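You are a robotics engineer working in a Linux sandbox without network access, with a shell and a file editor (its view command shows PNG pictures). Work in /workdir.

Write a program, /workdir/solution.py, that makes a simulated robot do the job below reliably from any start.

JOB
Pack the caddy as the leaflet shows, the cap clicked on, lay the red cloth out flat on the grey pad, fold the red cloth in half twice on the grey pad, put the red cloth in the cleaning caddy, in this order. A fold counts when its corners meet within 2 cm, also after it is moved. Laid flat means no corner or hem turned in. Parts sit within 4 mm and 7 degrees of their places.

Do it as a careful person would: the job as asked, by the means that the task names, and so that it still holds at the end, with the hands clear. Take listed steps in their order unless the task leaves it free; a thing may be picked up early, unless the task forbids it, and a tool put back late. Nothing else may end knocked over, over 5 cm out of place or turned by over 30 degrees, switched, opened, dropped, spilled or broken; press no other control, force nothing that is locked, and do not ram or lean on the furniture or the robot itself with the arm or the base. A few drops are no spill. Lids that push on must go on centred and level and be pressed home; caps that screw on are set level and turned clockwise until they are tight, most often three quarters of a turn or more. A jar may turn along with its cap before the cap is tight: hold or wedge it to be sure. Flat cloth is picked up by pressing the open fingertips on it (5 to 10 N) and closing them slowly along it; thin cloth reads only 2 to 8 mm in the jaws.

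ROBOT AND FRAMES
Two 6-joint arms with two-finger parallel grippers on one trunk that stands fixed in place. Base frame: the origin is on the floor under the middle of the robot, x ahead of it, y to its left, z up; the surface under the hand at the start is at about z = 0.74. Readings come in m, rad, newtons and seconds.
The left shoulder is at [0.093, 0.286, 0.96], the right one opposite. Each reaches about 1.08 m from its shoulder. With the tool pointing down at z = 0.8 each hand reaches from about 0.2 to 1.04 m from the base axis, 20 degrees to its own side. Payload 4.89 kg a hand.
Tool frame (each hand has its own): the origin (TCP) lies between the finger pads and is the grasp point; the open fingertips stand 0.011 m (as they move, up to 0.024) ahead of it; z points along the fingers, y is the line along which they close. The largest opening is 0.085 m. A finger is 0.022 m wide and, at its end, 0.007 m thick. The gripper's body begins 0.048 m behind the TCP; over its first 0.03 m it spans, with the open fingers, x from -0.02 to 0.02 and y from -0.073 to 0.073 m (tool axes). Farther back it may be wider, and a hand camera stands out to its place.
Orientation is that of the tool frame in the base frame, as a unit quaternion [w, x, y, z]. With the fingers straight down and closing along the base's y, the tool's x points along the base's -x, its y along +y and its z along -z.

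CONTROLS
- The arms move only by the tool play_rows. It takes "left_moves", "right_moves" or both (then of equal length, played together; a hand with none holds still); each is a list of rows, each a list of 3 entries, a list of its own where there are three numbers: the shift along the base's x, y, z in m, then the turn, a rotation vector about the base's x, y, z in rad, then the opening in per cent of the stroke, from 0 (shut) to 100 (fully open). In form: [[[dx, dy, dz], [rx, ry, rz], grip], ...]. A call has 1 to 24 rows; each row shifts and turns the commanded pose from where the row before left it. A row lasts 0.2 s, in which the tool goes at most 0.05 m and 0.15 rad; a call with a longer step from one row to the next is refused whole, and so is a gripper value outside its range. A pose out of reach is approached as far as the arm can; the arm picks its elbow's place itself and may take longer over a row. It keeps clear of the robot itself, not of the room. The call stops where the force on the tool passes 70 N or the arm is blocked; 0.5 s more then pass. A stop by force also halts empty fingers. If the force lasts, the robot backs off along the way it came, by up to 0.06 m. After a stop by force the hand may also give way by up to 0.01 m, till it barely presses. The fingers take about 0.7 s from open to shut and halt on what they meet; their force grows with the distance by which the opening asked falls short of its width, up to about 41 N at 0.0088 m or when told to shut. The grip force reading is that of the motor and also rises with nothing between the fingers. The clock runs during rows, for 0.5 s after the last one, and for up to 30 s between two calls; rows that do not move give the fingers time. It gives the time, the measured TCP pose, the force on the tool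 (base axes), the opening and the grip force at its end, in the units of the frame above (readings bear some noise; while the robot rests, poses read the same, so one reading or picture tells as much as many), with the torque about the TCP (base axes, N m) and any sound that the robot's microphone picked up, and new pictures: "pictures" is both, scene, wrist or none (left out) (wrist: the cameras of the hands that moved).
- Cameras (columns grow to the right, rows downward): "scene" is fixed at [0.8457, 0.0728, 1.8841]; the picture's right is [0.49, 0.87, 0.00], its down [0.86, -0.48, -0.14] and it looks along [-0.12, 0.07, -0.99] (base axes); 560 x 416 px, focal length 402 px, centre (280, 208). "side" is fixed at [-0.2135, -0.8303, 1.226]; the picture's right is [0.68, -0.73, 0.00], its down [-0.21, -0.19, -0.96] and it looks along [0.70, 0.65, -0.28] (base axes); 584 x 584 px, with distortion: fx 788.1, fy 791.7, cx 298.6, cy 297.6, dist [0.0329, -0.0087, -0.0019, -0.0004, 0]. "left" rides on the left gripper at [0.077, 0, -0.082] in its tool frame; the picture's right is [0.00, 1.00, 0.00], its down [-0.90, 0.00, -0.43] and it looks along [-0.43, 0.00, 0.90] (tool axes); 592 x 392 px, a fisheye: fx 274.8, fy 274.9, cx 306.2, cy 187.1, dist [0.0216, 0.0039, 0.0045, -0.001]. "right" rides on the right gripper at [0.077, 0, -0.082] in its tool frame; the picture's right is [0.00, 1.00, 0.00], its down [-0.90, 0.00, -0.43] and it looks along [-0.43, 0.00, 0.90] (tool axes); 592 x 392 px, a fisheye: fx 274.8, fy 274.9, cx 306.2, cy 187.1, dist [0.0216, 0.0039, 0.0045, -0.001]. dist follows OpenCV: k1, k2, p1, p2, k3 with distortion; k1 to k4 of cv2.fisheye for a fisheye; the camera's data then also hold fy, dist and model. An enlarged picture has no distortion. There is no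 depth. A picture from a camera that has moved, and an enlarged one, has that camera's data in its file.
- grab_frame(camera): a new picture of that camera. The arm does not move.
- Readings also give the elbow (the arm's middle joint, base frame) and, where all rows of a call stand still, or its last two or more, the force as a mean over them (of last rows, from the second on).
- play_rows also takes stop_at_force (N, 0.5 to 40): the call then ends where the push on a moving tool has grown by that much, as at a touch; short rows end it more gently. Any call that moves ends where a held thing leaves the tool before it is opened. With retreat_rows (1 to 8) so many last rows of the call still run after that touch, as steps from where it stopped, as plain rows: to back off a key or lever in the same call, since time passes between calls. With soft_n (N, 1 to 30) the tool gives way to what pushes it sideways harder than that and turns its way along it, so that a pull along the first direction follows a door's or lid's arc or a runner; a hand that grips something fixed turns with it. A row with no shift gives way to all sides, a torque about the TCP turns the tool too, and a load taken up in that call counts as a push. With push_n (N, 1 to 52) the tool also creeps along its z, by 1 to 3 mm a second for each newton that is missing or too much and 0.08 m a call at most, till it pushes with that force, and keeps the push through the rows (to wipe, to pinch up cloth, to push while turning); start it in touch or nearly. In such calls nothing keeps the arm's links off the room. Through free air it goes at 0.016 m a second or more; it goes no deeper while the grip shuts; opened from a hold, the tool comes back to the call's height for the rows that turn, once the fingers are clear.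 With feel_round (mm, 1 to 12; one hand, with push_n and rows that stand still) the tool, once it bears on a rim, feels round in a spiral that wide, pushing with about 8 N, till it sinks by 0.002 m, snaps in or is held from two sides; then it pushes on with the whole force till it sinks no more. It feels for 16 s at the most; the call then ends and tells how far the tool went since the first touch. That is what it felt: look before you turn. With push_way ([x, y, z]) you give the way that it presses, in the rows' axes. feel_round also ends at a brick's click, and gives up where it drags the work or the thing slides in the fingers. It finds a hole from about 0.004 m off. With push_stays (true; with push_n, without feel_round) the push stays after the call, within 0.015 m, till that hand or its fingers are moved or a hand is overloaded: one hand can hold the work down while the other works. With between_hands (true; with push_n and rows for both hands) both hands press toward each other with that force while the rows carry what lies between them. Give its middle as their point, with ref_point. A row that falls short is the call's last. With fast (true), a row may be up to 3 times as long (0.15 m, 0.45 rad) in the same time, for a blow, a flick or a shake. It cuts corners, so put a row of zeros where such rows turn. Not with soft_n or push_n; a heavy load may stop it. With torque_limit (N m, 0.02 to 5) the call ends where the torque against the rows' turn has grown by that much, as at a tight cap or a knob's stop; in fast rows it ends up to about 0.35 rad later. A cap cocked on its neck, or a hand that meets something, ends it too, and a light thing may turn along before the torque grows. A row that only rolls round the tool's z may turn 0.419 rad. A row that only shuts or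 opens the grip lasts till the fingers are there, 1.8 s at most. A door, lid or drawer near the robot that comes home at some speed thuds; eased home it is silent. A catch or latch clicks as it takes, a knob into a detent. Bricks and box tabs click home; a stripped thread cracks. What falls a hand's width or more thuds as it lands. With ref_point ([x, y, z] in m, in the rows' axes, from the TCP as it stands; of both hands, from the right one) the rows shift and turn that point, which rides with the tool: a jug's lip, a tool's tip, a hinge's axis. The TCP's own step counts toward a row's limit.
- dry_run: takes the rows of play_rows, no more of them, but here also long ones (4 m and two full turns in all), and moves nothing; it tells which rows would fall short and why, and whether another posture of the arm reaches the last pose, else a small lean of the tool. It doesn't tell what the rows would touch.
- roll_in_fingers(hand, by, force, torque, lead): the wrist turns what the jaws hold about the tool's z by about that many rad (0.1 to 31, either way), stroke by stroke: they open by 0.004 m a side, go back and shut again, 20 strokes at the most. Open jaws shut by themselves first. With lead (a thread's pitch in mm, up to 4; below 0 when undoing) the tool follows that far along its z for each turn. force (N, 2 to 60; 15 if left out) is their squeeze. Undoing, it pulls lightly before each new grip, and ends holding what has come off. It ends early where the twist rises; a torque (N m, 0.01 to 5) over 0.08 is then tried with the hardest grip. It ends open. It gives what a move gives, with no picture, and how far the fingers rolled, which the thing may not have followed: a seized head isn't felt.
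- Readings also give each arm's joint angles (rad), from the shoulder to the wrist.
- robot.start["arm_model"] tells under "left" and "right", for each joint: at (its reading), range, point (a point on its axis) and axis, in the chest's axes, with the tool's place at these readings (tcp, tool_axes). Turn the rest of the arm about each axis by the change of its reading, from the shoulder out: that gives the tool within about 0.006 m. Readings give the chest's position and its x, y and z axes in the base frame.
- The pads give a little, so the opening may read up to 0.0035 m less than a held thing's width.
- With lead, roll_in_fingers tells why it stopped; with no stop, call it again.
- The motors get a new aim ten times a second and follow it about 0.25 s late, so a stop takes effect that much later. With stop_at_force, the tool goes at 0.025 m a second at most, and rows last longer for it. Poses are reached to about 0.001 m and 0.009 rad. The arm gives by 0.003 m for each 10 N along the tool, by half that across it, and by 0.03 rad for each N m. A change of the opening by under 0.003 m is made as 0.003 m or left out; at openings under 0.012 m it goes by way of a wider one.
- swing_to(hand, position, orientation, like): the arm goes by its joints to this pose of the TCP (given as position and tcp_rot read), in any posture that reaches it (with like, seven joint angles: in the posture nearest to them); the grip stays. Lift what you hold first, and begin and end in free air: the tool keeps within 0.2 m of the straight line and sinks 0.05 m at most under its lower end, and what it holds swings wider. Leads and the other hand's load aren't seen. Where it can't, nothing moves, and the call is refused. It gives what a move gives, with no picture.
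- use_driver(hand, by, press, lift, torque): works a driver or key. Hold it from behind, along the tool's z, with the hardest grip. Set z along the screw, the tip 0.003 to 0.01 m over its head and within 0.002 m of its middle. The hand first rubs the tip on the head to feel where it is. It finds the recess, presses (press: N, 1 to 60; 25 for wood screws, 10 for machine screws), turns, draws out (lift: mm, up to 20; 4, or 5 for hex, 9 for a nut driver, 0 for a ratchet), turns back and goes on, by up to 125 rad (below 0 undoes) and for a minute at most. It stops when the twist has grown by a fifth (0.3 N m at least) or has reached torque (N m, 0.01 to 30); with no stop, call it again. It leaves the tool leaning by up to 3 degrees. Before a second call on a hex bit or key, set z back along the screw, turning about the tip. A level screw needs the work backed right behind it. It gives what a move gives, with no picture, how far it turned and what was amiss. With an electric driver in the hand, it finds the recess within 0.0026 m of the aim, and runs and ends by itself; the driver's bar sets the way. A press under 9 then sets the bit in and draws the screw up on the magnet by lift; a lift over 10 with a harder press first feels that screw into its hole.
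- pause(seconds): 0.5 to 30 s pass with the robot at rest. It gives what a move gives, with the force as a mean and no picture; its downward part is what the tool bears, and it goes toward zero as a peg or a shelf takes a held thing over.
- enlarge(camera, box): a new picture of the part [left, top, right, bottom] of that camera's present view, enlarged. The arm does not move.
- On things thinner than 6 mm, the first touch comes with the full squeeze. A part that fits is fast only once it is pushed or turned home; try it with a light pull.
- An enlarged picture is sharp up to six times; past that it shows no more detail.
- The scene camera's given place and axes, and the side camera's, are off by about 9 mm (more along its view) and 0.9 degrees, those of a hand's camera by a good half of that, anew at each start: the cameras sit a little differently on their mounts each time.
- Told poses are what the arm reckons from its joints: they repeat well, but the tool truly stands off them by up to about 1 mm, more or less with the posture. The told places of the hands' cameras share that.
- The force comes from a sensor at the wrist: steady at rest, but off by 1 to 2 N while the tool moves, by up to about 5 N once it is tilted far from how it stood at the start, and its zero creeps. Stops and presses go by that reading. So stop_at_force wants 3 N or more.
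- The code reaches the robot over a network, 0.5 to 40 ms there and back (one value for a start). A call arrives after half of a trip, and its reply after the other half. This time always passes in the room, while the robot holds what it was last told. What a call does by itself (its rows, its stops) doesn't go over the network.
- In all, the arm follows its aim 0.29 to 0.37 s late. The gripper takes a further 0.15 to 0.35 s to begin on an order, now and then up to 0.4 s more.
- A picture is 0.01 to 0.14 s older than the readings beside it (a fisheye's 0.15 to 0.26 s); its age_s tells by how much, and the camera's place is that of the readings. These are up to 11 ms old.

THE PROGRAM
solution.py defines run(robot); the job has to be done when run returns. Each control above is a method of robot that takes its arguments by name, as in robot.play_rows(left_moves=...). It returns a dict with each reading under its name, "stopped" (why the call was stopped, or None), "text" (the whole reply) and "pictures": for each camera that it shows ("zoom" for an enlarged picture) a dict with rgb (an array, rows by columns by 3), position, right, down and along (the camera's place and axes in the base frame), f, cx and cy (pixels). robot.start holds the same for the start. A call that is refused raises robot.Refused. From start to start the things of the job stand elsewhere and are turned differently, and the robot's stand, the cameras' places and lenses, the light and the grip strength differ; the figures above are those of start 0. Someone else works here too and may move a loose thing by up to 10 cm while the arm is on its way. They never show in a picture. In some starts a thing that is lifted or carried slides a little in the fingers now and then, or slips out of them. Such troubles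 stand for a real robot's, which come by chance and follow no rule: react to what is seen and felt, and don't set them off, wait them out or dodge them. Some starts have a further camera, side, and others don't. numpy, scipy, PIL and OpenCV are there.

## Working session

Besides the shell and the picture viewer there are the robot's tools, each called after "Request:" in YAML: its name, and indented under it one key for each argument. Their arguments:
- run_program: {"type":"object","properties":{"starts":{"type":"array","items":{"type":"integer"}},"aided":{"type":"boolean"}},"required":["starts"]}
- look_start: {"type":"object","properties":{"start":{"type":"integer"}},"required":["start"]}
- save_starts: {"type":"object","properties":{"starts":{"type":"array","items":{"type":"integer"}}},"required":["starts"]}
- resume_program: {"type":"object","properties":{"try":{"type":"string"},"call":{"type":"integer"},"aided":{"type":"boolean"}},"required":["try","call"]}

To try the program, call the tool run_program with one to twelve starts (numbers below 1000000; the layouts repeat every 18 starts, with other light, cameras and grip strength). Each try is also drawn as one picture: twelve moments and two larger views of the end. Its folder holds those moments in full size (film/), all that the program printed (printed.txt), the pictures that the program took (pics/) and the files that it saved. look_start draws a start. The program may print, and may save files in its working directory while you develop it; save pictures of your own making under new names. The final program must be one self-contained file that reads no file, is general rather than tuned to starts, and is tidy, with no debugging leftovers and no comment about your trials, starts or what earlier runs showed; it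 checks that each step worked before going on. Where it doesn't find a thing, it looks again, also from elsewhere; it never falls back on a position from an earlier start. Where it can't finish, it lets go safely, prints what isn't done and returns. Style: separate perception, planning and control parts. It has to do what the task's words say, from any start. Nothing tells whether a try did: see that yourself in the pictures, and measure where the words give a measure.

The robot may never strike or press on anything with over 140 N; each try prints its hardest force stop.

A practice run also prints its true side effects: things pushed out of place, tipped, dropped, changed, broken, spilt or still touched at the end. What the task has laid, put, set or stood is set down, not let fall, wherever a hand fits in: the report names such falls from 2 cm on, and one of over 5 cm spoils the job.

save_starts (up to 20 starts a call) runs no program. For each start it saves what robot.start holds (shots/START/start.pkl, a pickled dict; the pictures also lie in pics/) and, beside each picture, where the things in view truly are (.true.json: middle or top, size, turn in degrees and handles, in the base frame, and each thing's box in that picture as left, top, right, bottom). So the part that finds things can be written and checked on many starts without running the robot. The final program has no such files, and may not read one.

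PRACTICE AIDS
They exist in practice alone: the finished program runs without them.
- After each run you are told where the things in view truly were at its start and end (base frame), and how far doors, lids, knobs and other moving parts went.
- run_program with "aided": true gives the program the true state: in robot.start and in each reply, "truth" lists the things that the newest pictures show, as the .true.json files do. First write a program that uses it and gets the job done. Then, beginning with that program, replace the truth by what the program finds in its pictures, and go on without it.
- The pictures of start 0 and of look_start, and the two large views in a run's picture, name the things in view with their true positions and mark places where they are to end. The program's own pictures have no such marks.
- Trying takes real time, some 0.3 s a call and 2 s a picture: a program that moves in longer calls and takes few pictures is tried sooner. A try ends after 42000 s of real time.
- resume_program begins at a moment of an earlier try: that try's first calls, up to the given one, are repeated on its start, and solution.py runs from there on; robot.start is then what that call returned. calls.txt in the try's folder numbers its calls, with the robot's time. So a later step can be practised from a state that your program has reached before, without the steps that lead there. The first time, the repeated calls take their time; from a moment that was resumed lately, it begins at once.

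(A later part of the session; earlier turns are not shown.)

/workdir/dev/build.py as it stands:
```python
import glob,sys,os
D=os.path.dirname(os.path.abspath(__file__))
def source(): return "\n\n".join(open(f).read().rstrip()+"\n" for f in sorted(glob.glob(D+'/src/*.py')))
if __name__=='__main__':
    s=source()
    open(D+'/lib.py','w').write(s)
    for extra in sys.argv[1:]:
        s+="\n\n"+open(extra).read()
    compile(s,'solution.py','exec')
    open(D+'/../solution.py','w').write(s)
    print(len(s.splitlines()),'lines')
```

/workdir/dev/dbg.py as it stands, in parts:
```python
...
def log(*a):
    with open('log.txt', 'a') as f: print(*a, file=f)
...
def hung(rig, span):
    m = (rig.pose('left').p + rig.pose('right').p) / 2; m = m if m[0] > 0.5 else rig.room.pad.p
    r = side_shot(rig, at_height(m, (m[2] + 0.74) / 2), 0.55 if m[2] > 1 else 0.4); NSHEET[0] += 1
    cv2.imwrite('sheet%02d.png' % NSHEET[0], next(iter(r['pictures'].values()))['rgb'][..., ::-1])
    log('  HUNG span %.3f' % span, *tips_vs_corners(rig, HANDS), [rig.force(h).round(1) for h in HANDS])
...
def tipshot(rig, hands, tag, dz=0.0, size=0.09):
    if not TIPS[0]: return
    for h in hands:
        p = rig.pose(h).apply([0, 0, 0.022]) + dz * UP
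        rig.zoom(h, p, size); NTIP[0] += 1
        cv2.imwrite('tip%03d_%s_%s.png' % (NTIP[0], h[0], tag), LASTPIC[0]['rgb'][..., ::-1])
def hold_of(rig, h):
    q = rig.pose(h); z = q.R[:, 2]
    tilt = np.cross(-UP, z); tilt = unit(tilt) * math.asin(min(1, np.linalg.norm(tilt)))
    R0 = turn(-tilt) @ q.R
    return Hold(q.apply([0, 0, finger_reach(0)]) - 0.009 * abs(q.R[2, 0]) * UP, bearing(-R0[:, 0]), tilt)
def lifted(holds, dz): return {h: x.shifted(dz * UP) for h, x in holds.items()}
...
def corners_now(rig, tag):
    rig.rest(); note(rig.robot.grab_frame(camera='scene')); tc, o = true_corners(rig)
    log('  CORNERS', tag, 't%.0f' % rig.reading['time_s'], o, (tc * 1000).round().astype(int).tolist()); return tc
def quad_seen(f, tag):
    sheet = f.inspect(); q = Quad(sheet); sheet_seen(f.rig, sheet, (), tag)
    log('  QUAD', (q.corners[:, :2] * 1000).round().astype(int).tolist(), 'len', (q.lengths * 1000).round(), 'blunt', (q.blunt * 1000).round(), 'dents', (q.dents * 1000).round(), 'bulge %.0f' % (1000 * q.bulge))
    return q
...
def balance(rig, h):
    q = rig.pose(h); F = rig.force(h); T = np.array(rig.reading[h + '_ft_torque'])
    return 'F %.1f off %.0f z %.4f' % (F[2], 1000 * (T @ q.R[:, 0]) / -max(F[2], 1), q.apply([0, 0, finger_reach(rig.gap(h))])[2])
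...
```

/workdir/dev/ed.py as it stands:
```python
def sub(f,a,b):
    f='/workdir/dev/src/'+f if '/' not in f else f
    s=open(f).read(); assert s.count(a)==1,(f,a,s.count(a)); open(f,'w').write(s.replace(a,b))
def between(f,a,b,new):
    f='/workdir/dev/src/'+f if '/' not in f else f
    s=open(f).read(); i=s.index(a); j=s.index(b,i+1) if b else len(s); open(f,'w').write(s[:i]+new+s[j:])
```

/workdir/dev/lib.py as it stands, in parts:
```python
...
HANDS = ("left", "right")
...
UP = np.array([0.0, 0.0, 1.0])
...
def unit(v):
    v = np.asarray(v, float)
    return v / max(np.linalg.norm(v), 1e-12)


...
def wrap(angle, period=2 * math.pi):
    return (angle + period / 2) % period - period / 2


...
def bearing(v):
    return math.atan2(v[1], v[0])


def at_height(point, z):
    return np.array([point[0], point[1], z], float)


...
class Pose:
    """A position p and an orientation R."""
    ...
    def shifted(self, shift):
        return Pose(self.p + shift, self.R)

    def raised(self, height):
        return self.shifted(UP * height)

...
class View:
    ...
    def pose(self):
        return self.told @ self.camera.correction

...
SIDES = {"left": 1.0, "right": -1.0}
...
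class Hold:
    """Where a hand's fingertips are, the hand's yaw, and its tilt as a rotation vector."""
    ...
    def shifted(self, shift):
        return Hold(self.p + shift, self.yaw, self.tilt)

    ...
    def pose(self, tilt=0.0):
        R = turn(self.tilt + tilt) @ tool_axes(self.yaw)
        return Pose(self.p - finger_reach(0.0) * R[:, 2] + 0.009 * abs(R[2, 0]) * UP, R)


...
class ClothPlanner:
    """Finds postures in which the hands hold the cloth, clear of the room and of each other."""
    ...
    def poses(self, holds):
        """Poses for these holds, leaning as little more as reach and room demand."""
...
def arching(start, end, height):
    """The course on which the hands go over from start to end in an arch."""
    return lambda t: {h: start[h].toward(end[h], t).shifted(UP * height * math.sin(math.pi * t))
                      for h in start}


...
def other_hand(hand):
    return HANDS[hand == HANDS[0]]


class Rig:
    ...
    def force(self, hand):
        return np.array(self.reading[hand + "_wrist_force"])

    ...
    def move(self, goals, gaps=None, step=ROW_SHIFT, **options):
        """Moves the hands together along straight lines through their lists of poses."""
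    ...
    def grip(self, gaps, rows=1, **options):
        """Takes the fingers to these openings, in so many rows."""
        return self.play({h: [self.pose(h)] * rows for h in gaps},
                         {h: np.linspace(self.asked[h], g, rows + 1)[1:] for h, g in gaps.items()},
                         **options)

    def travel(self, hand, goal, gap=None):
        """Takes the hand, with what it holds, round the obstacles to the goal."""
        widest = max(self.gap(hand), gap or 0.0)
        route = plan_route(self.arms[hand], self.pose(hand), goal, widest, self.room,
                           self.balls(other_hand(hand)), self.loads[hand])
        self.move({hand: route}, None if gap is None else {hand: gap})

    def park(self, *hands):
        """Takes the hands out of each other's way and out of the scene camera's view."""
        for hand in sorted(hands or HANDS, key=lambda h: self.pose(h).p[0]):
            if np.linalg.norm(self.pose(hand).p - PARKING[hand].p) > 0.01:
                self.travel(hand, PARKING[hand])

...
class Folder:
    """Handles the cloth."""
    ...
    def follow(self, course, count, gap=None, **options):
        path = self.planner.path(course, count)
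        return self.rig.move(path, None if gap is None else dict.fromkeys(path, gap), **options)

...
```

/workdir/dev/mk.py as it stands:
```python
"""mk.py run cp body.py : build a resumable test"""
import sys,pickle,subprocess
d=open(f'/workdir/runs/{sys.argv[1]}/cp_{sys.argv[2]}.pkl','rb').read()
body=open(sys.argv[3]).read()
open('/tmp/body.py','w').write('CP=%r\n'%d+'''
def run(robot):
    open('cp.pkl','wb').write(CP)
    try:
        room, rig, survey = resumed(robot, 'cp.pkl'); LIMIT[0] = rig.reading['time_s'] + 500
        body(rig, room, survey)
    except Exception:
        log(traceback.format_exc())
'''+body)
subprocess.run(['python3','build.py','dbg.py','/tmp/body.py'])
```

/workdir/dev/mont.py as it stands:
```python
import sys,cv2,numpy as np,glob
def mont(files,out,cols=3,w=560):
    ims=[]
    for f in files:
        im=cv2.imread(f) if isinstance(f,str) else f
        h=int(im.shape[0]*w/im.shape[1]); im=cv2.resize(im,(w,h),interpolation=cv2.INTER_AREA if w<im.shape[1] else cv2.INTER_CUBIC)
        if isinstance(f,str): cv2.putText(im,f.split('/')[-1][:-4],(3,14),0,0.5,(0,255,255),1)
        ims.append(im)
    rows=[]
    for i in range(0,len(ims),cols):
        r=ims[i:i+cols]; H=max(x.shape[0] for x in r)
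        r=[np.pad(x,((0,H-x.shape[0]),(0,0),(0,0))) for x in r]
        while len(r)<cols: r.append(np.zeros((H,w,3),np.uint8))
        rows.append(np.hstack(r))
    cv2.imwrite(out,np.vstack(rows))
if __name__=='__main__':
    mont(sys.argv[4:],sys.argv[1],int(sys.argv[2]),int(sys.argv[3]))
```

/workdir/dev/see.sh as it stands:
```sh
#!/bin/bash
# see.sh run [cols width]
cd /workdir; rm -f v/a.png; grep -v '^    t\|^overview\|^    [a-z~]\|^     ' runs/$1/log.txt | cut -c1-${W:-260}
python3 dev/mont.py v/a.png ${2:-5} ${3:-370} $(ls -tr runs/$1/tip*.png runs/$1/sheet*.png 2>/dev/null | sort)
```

View /workdir/v/a.png

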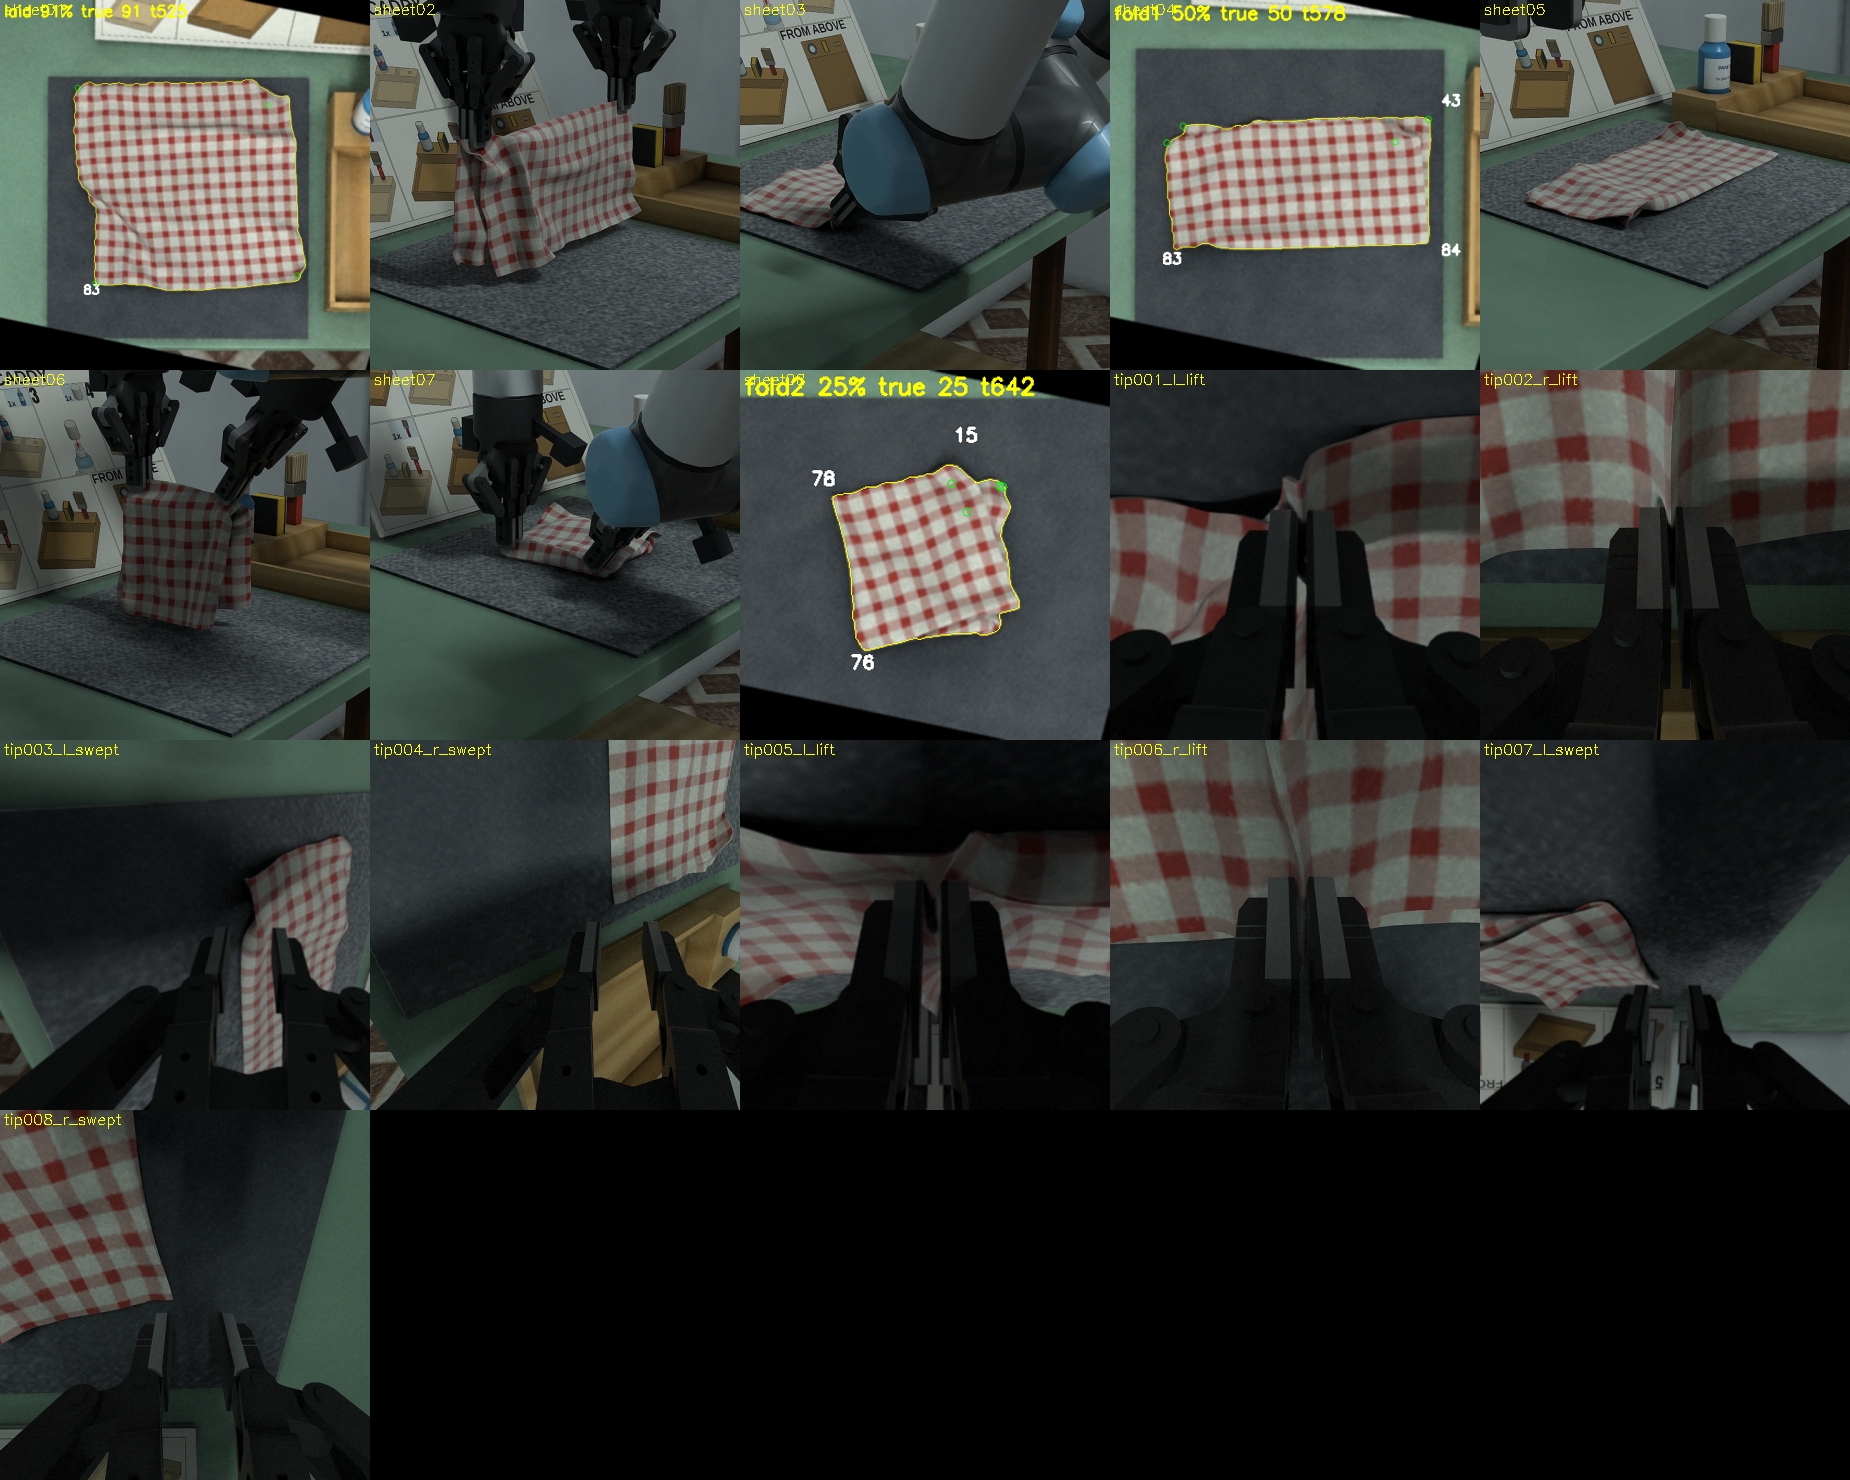

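```bash
cd /workdir/dev; cat > b2.py <<'E'
def body(rig, room, survey):
    room.pad = Pose(at_height(room.pad.p, 0.7444), room.pad.R); pad = room.pad
    f = Folder(rig, room, survey); f.planner = ClothPlanner(rig.arms, room)
    holds = {h: hold_of(rig, h) for h in HANDS}
    outs = {h: pad.R @ unit([1.0, side, 0.0]) for h, side in SIDES.items()}
    def go(a, b, n=3, **k): f.follow(arching(a, b, 0.0), n, **k); return b
    rig.grip(dict.fromkeys(holds, 0.016))
    a = go(holds, {h: x.shifted(0.05 * outs[h]) for h, x in holds.items()}, 6); a = go(a, lifted(a, 0.03), 1)
    b = {h: Hold([0.72, -0.05 + 0.09 * s, 0.7444], 0.0) for h, s in SIDES.items()}
    rig.move(f.planner.poses(lifted(b, 0.04)), dict.fromkeys(HANDS, 0.0)); go(lifted(b, 0.04), lifted(b, 0.0))
    c = go(b, {h: x.shifted([-0.03, 0.035, 0]) for h, x in b.items()}, 5); go(c, lifted(c, 0.04), 1)
    q = quad_seen(f, 'shifted')
    for i, h in ((0, 'right'), (3, 'right'), (1, 'left')):
        tip = at_height(q.corners[i], 0.7444); w = unit(tip - at_height(q.middle, 0.7444)); o = other_hand(h)
        def at(d, z): return {h: Hold(tip + d * w + z * UP, wrap(bearing(w) + math.pi / 2, math.pi))}
        hold = Hold(tip - 0.25 * w + 0.004 * UP, 0.0)
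        rig.park(o); rig.travel(h, f.planner.poses(at(-0.085, 0.04))[h], 0.0); tipshot(rig, [h], 'before', -0.04, 0.22)
        rig.travel(o, f.planner.poses({o: hold.shifted(0.03 * UP)})[o], 0.0)
        rig.move(f.planner.poses({o: hold})); rig.grip({o: 0.0}, rows=6, push_n=12.0); log('hold', balance(rig, o))
        a = go(at(-0.085, 0.04), at(-0.085, 0.002)); rig.grip({h: 0.0}, rows=4, push_n=3.0); log('stroke', balance(rig, h))
        z = hold_of(rig, h).p[2] - 0.7444
        a = go(at(-0.085, z), at(0.005, z), 12, push_n=3.0); log('end', balance(rig, h), rig.force(h)); a = go(a, at(0.005, 0.04), 2)
        rig.move({o: rig.pose(o).raised(0.04)})
        tipshot(rig, [h], 'ironed', -0.04, 0.22); corners_now(rig, 'ironed %d' % i)
    q = quad_seen(f, 'ironed'); hung(rig, 0)
E
python3 mk.py 013_start13 brush b2.py
```

```text
2425 lines
```

Request:
resume_program:
  try: "016_start13"
  call: 297
  aided: true

```text
start 13: the program ran to its end; ended at 614 s after 71 calls; force stops 0; side effects: none; picture: runs/024_start13/film.png
truly, at the start (base frame, m): mister bottle middle [0.846, 0.19, 0.803], turned -123.0 degrees; felt eraser middle [0.95, 0.264, 0.782], turned 72.0 degrees; dusting brush middle [0.652, 0.276, 0.748], turned 16.0 degrees; mister cap middle [0.962, 0.385, 0.756], turned 24.0 degrees; red cloth middle [0.777, 0.235, 0.761], its own corners [[0.769, 0.342, 0.743], [0.82, 0.262, 0.749], [0.714, 0.131, 0.745], [0.745, 0.286, 0.745]], 23% lying open; grey pad top [0.78, -0.035, 0.744], turned -90.0 degrees; cleaning caddy top [0.739, -0.345, 0.746], turned -90.0 degrees; cleaning caddy middle [0.77, -0.345, 0.761], turned -90.0 degrees
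truly, at the end (base frame, m): mister bottle middle [0.885, -0.28, 0.811], turned -61.0 degrees; felt eraser middle [0.884, -0.352, 0.79], turned -90.0 degrees; dusting brush middle [0.883, -0.421, 0.816], turned 90.0 degrees; mister cap middle [0.885, -0.28, 0.864], turned 45.0 degrees; red cloth middle [0.857, -0.091, 0.746], its own corners [[0.99, 0.033, 0.741], [0.722, 0.064, 0.748], [0.723, -0.215, 0.765], [0.971, -0.227, 0.767]], 90% lying open; grey pad top [0.78, -0.035, 0.744], turned -90.0 degrees; cleaning caddy top [0.747, -0.347, 0.746], turned -90.0 degrees
```

```bash
cd /workdir; dev/see.sh 024_start13 5 370
```

```text
SHEET 1 shifted area 0.957 true 0.96 [[0.931, 0.112, 0.745], [0.648, 0.112, 0.747], [0.657, -0.166, 0.766], [0.9, -0.145, 0.765]] chosen [] real 155
  QUAD [[936, -174], [941, 120], [648, 112], [643, -174]] len [294. 293. 285. 293.] blunt [24. 13.  2. 11.] dents [20.  9.  8. 20.] bulge 3
hold F 11.1 off -10 z 0.7451
stroke F 3.1 off 18 z 0.7454
end F 4.2 off 94 z 0.7454 [-15.5  12.1   4.2]
  CORNERS ironed 0 t553 0.9 [[990, 33, 741], [722, 64, 747], [723, -215, 765], [971, -227, 767]]
hold F 11.7 off 8 z 0.7450
stroke F 3.6 off 18 z 0.7443
end F 2.4 off 35 z 0.7443 [1.  0.8 2.4]
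  CORNERS ironed 3 t579 0.9 [[990, 33, 741], [722, 64, 748], [723, -215, 765], [971, -227, 767]]
hold F 12.3 off 6 z 0.7453
stroke F 1.2 off 0 z 0.7453
end F 3.4 off 19 z 0.7446 [-2.1  0.2  3.4]
  CORNERS ironed 1 t603 0.9 [[990, 33, 741], [722, 64, 748], [723, -215, 765], [971, -227, 767]]
SHEET 2 ironed area 0.800 true 0.9 [[0.99, 0.033, 0.741], [0.722, 0.064, 0.748], [0.723, -0.215, 0.765], [0.971, -0.227, 0.767]] chosen [] real 546
  QUAD [[964, -240], [963, 38], [717, 66], [718, -224]] len [279. 248. 290. 246.] blunt [0. 1. 7. 6.] dents [0. 6. 5. 5.] bulge 3
  HUNG span 0.000 l gap 0.0 gf 24 corner1 in tool [-269. -437.  280.] r gap 0.0 gf 23 corner2 in tool [-273.  286.  260.] [array([-0.7,  0.4,  1.1]), array([ 0.2, -1. ,  0.2])]
```

View /workdir/v/a.png

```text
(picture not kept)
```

```bash
cd /workdir/dev; python3 - <<'E'
from ed import *
between('./b2.py',"    for i, h in ((0, 'right')","    q = quad_seen(f, 'ironed')","""    for i, h in ((3, 'right'), (0, 'right'), (1, 'left'), (0, 'right')):
        tip = at_height(q.corners[i], 0.7444); w = unit(tip - at_height(q.middle, 0.7444)); o = other_hand(h)
        def at(d, z): return {h: Hold(tip + d * w + z * UP, wrap(bearing(w) + math.pi / 2, math.pi))}
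        rig.park(o); rig.travel(h, f.planner.poses(at(-0.075, 0.04))[h], 0.0); tipshot(rig, [h], 'before', -0.04, 0.22)
        a = go(at(-0.075, 0.04), at(-0.075, 0.014), 2); a = go(a, at(-0.035, 0.012), 5); a = go(a, at(-0.018, 0.004), 5)
        rig.grip({h: 0.0}, rows=6, push_n=6.0); log('pat', balance(rig, h)); corners_now(rig, 'pressed %d' % i)
        a = go(a, at(-0.018, 0.04), 2)
        tipshot(rig, [h], 'patted', -0.04, 0.15); corners_now(rig, 'patted %d' % i)
""")
E
python3 mk.py 013_start13 brush b2.py
```

```text
2421 lines
```

Request:
resume_program:
  try: "016_start13"
  call: 297
  aided: true

```text
start 13: the program ran to its end; ended at 612 s after 81 calls; force stops 0; side effects: none; picture: runs/025_start13/film.png
truly, at the start (base frame, m): mister bottle middle [0.846, 0.19, 0.803], turned -123.0 degrees; felt eraser middle [0.95, 0.264, 0.782], turned 72.0 degrees; dusting brush middle [0.652, 0.276, 0.748], turned 16.0 degrees; mister cap middle [0.962, 0.385, 0.756], turned 24.0 degrees; red cloth middle [0.777, 0.235, 0.761], its own corners [[0.769, 0.342, 0.743], [0.82, 0.262, 0.749], [0.714, 0.131, 0.745], [0.745, 0.286, 0.745]], 23% lying open; grey pad top [0.78, -0.035, 0.744], turned -90.0 degrees; cleaning caddy top [0.739, -0.345, 0.746], turned -90.0 degrees; cleaning caddy middle [0.77, -0.345, 0.761], turned -90.0 degrees
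truly, at the end (base frame, m): mister bottle middle [0.885, -0.28, 0.811], turned -61.0 degrees; felt eraser middle [0.884, -0.352, 0.79], turned -90.0 degrees; dusting brush middle [0.883, -0.421, 0.816], turned 90.0 degrees; mister cap middle [0.885, -0.28, 0.864], turned 45.0 degrees; red cloth middle [0.79, -0.03, 0.746], its own corners [[0.934, 0.115, 0.745], [0.647, 0.111, 0.747], [0.65, -0.175, 0.76], [0.925, -0.165, 0.766]], 97% lying open; grey pad top [0.78, -0.035, 0.744], turned -90.0 degrees; cleaning caddy top [0.747, -0.347, 0.746], turned -90.0 degrees
```

```bash
cd /workdir; dev/see.sh 025_start13 6 310
```

```text
SHEET 1 shifted area 0.957 true 0.95 [[0.931, 0.11, 0.745], [0.647, 0.111, 0.747], [0.656, -0.166, 0.766], [0.898, -0.146, 0.765]] chosen [] real 156
  QUAD [[935, -176], [940, 119], [647, 111], [642, -174]] len [295. 293. 285. 293.] blunt [25. 14.  2. 11.] dents [20.  9.  8. 20.] bulge 3
pat F 6.5 off 2 z 0.7457
  CORNERS pressed 3 t544 0.96 [[931, 110, 745], [647, 111, 747], [647, -181, 745], [898, -146, 765]]
  CORNERS patted 3 t548 0.96 [[931, 110, 745], [647, 111, 747], [650, -175, 760], [898, -146, 765]]
pat F 6.4 off 10 z 0.7459
  CORNERS pressed 0 t560 0.97 [[931, 110, 745], [647, 111, 747], [650, -175, 760], [934, -171, 751]]
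  CORNERS patted 0 t563 0.96 [[931, 110, 745], [647, 111, 747], [650, -175, 760], [925, -165, 766]]
pat F 6.5 off -5 z 0.7454
  CORNERS pressed 1 t580 0.97 [[935, 116, 745], [647, 111, 747], [650, -175, 760], [925, -165, 766]]
  CORNERS patted 1 t584 0.97 [[934, 115, 745], [647, 111, 747], [650, -175, 760], [925, -165, 766]]
pat F 6.6 off 14 z 0.7459
  CORNERS pressed 0 t602 0.97 [[934, 115, 745], [647, 111, 747], [650, -175, 760], [934, -171, 751]]
  CORNERS patted 0 t606 0.97 [[934, 115, 745], [647, 111, 747], [650, -175, 760], [925, -165, 766]]
SHEET 2 ironed area 0.972 true 0.97 [[0.934, 0.115, 0.745], [0.647, 0.111, 0.747], [0.65, -0.175, 0.76], [0.925, -0.165, 0.766]] chosen [] real 506
  QUAD [[935, -176], [940, 119], [647, 111], [642, -175]] len [295. 293. 286. 293.] blunt [5. 8. 2. 7.] dents [5. 5. 5. 5.] bulge 5
  HUNG span 0.000 l gap 0.0 gf 25 corner1 in tool [-199. -385.  282.] r gap 0.0 gf 23 corner2 in tool [-203.  323.  265.] [array([-1. ,  0.7,  1.3]), array([-0.2, -0.3, -0.3])]
```

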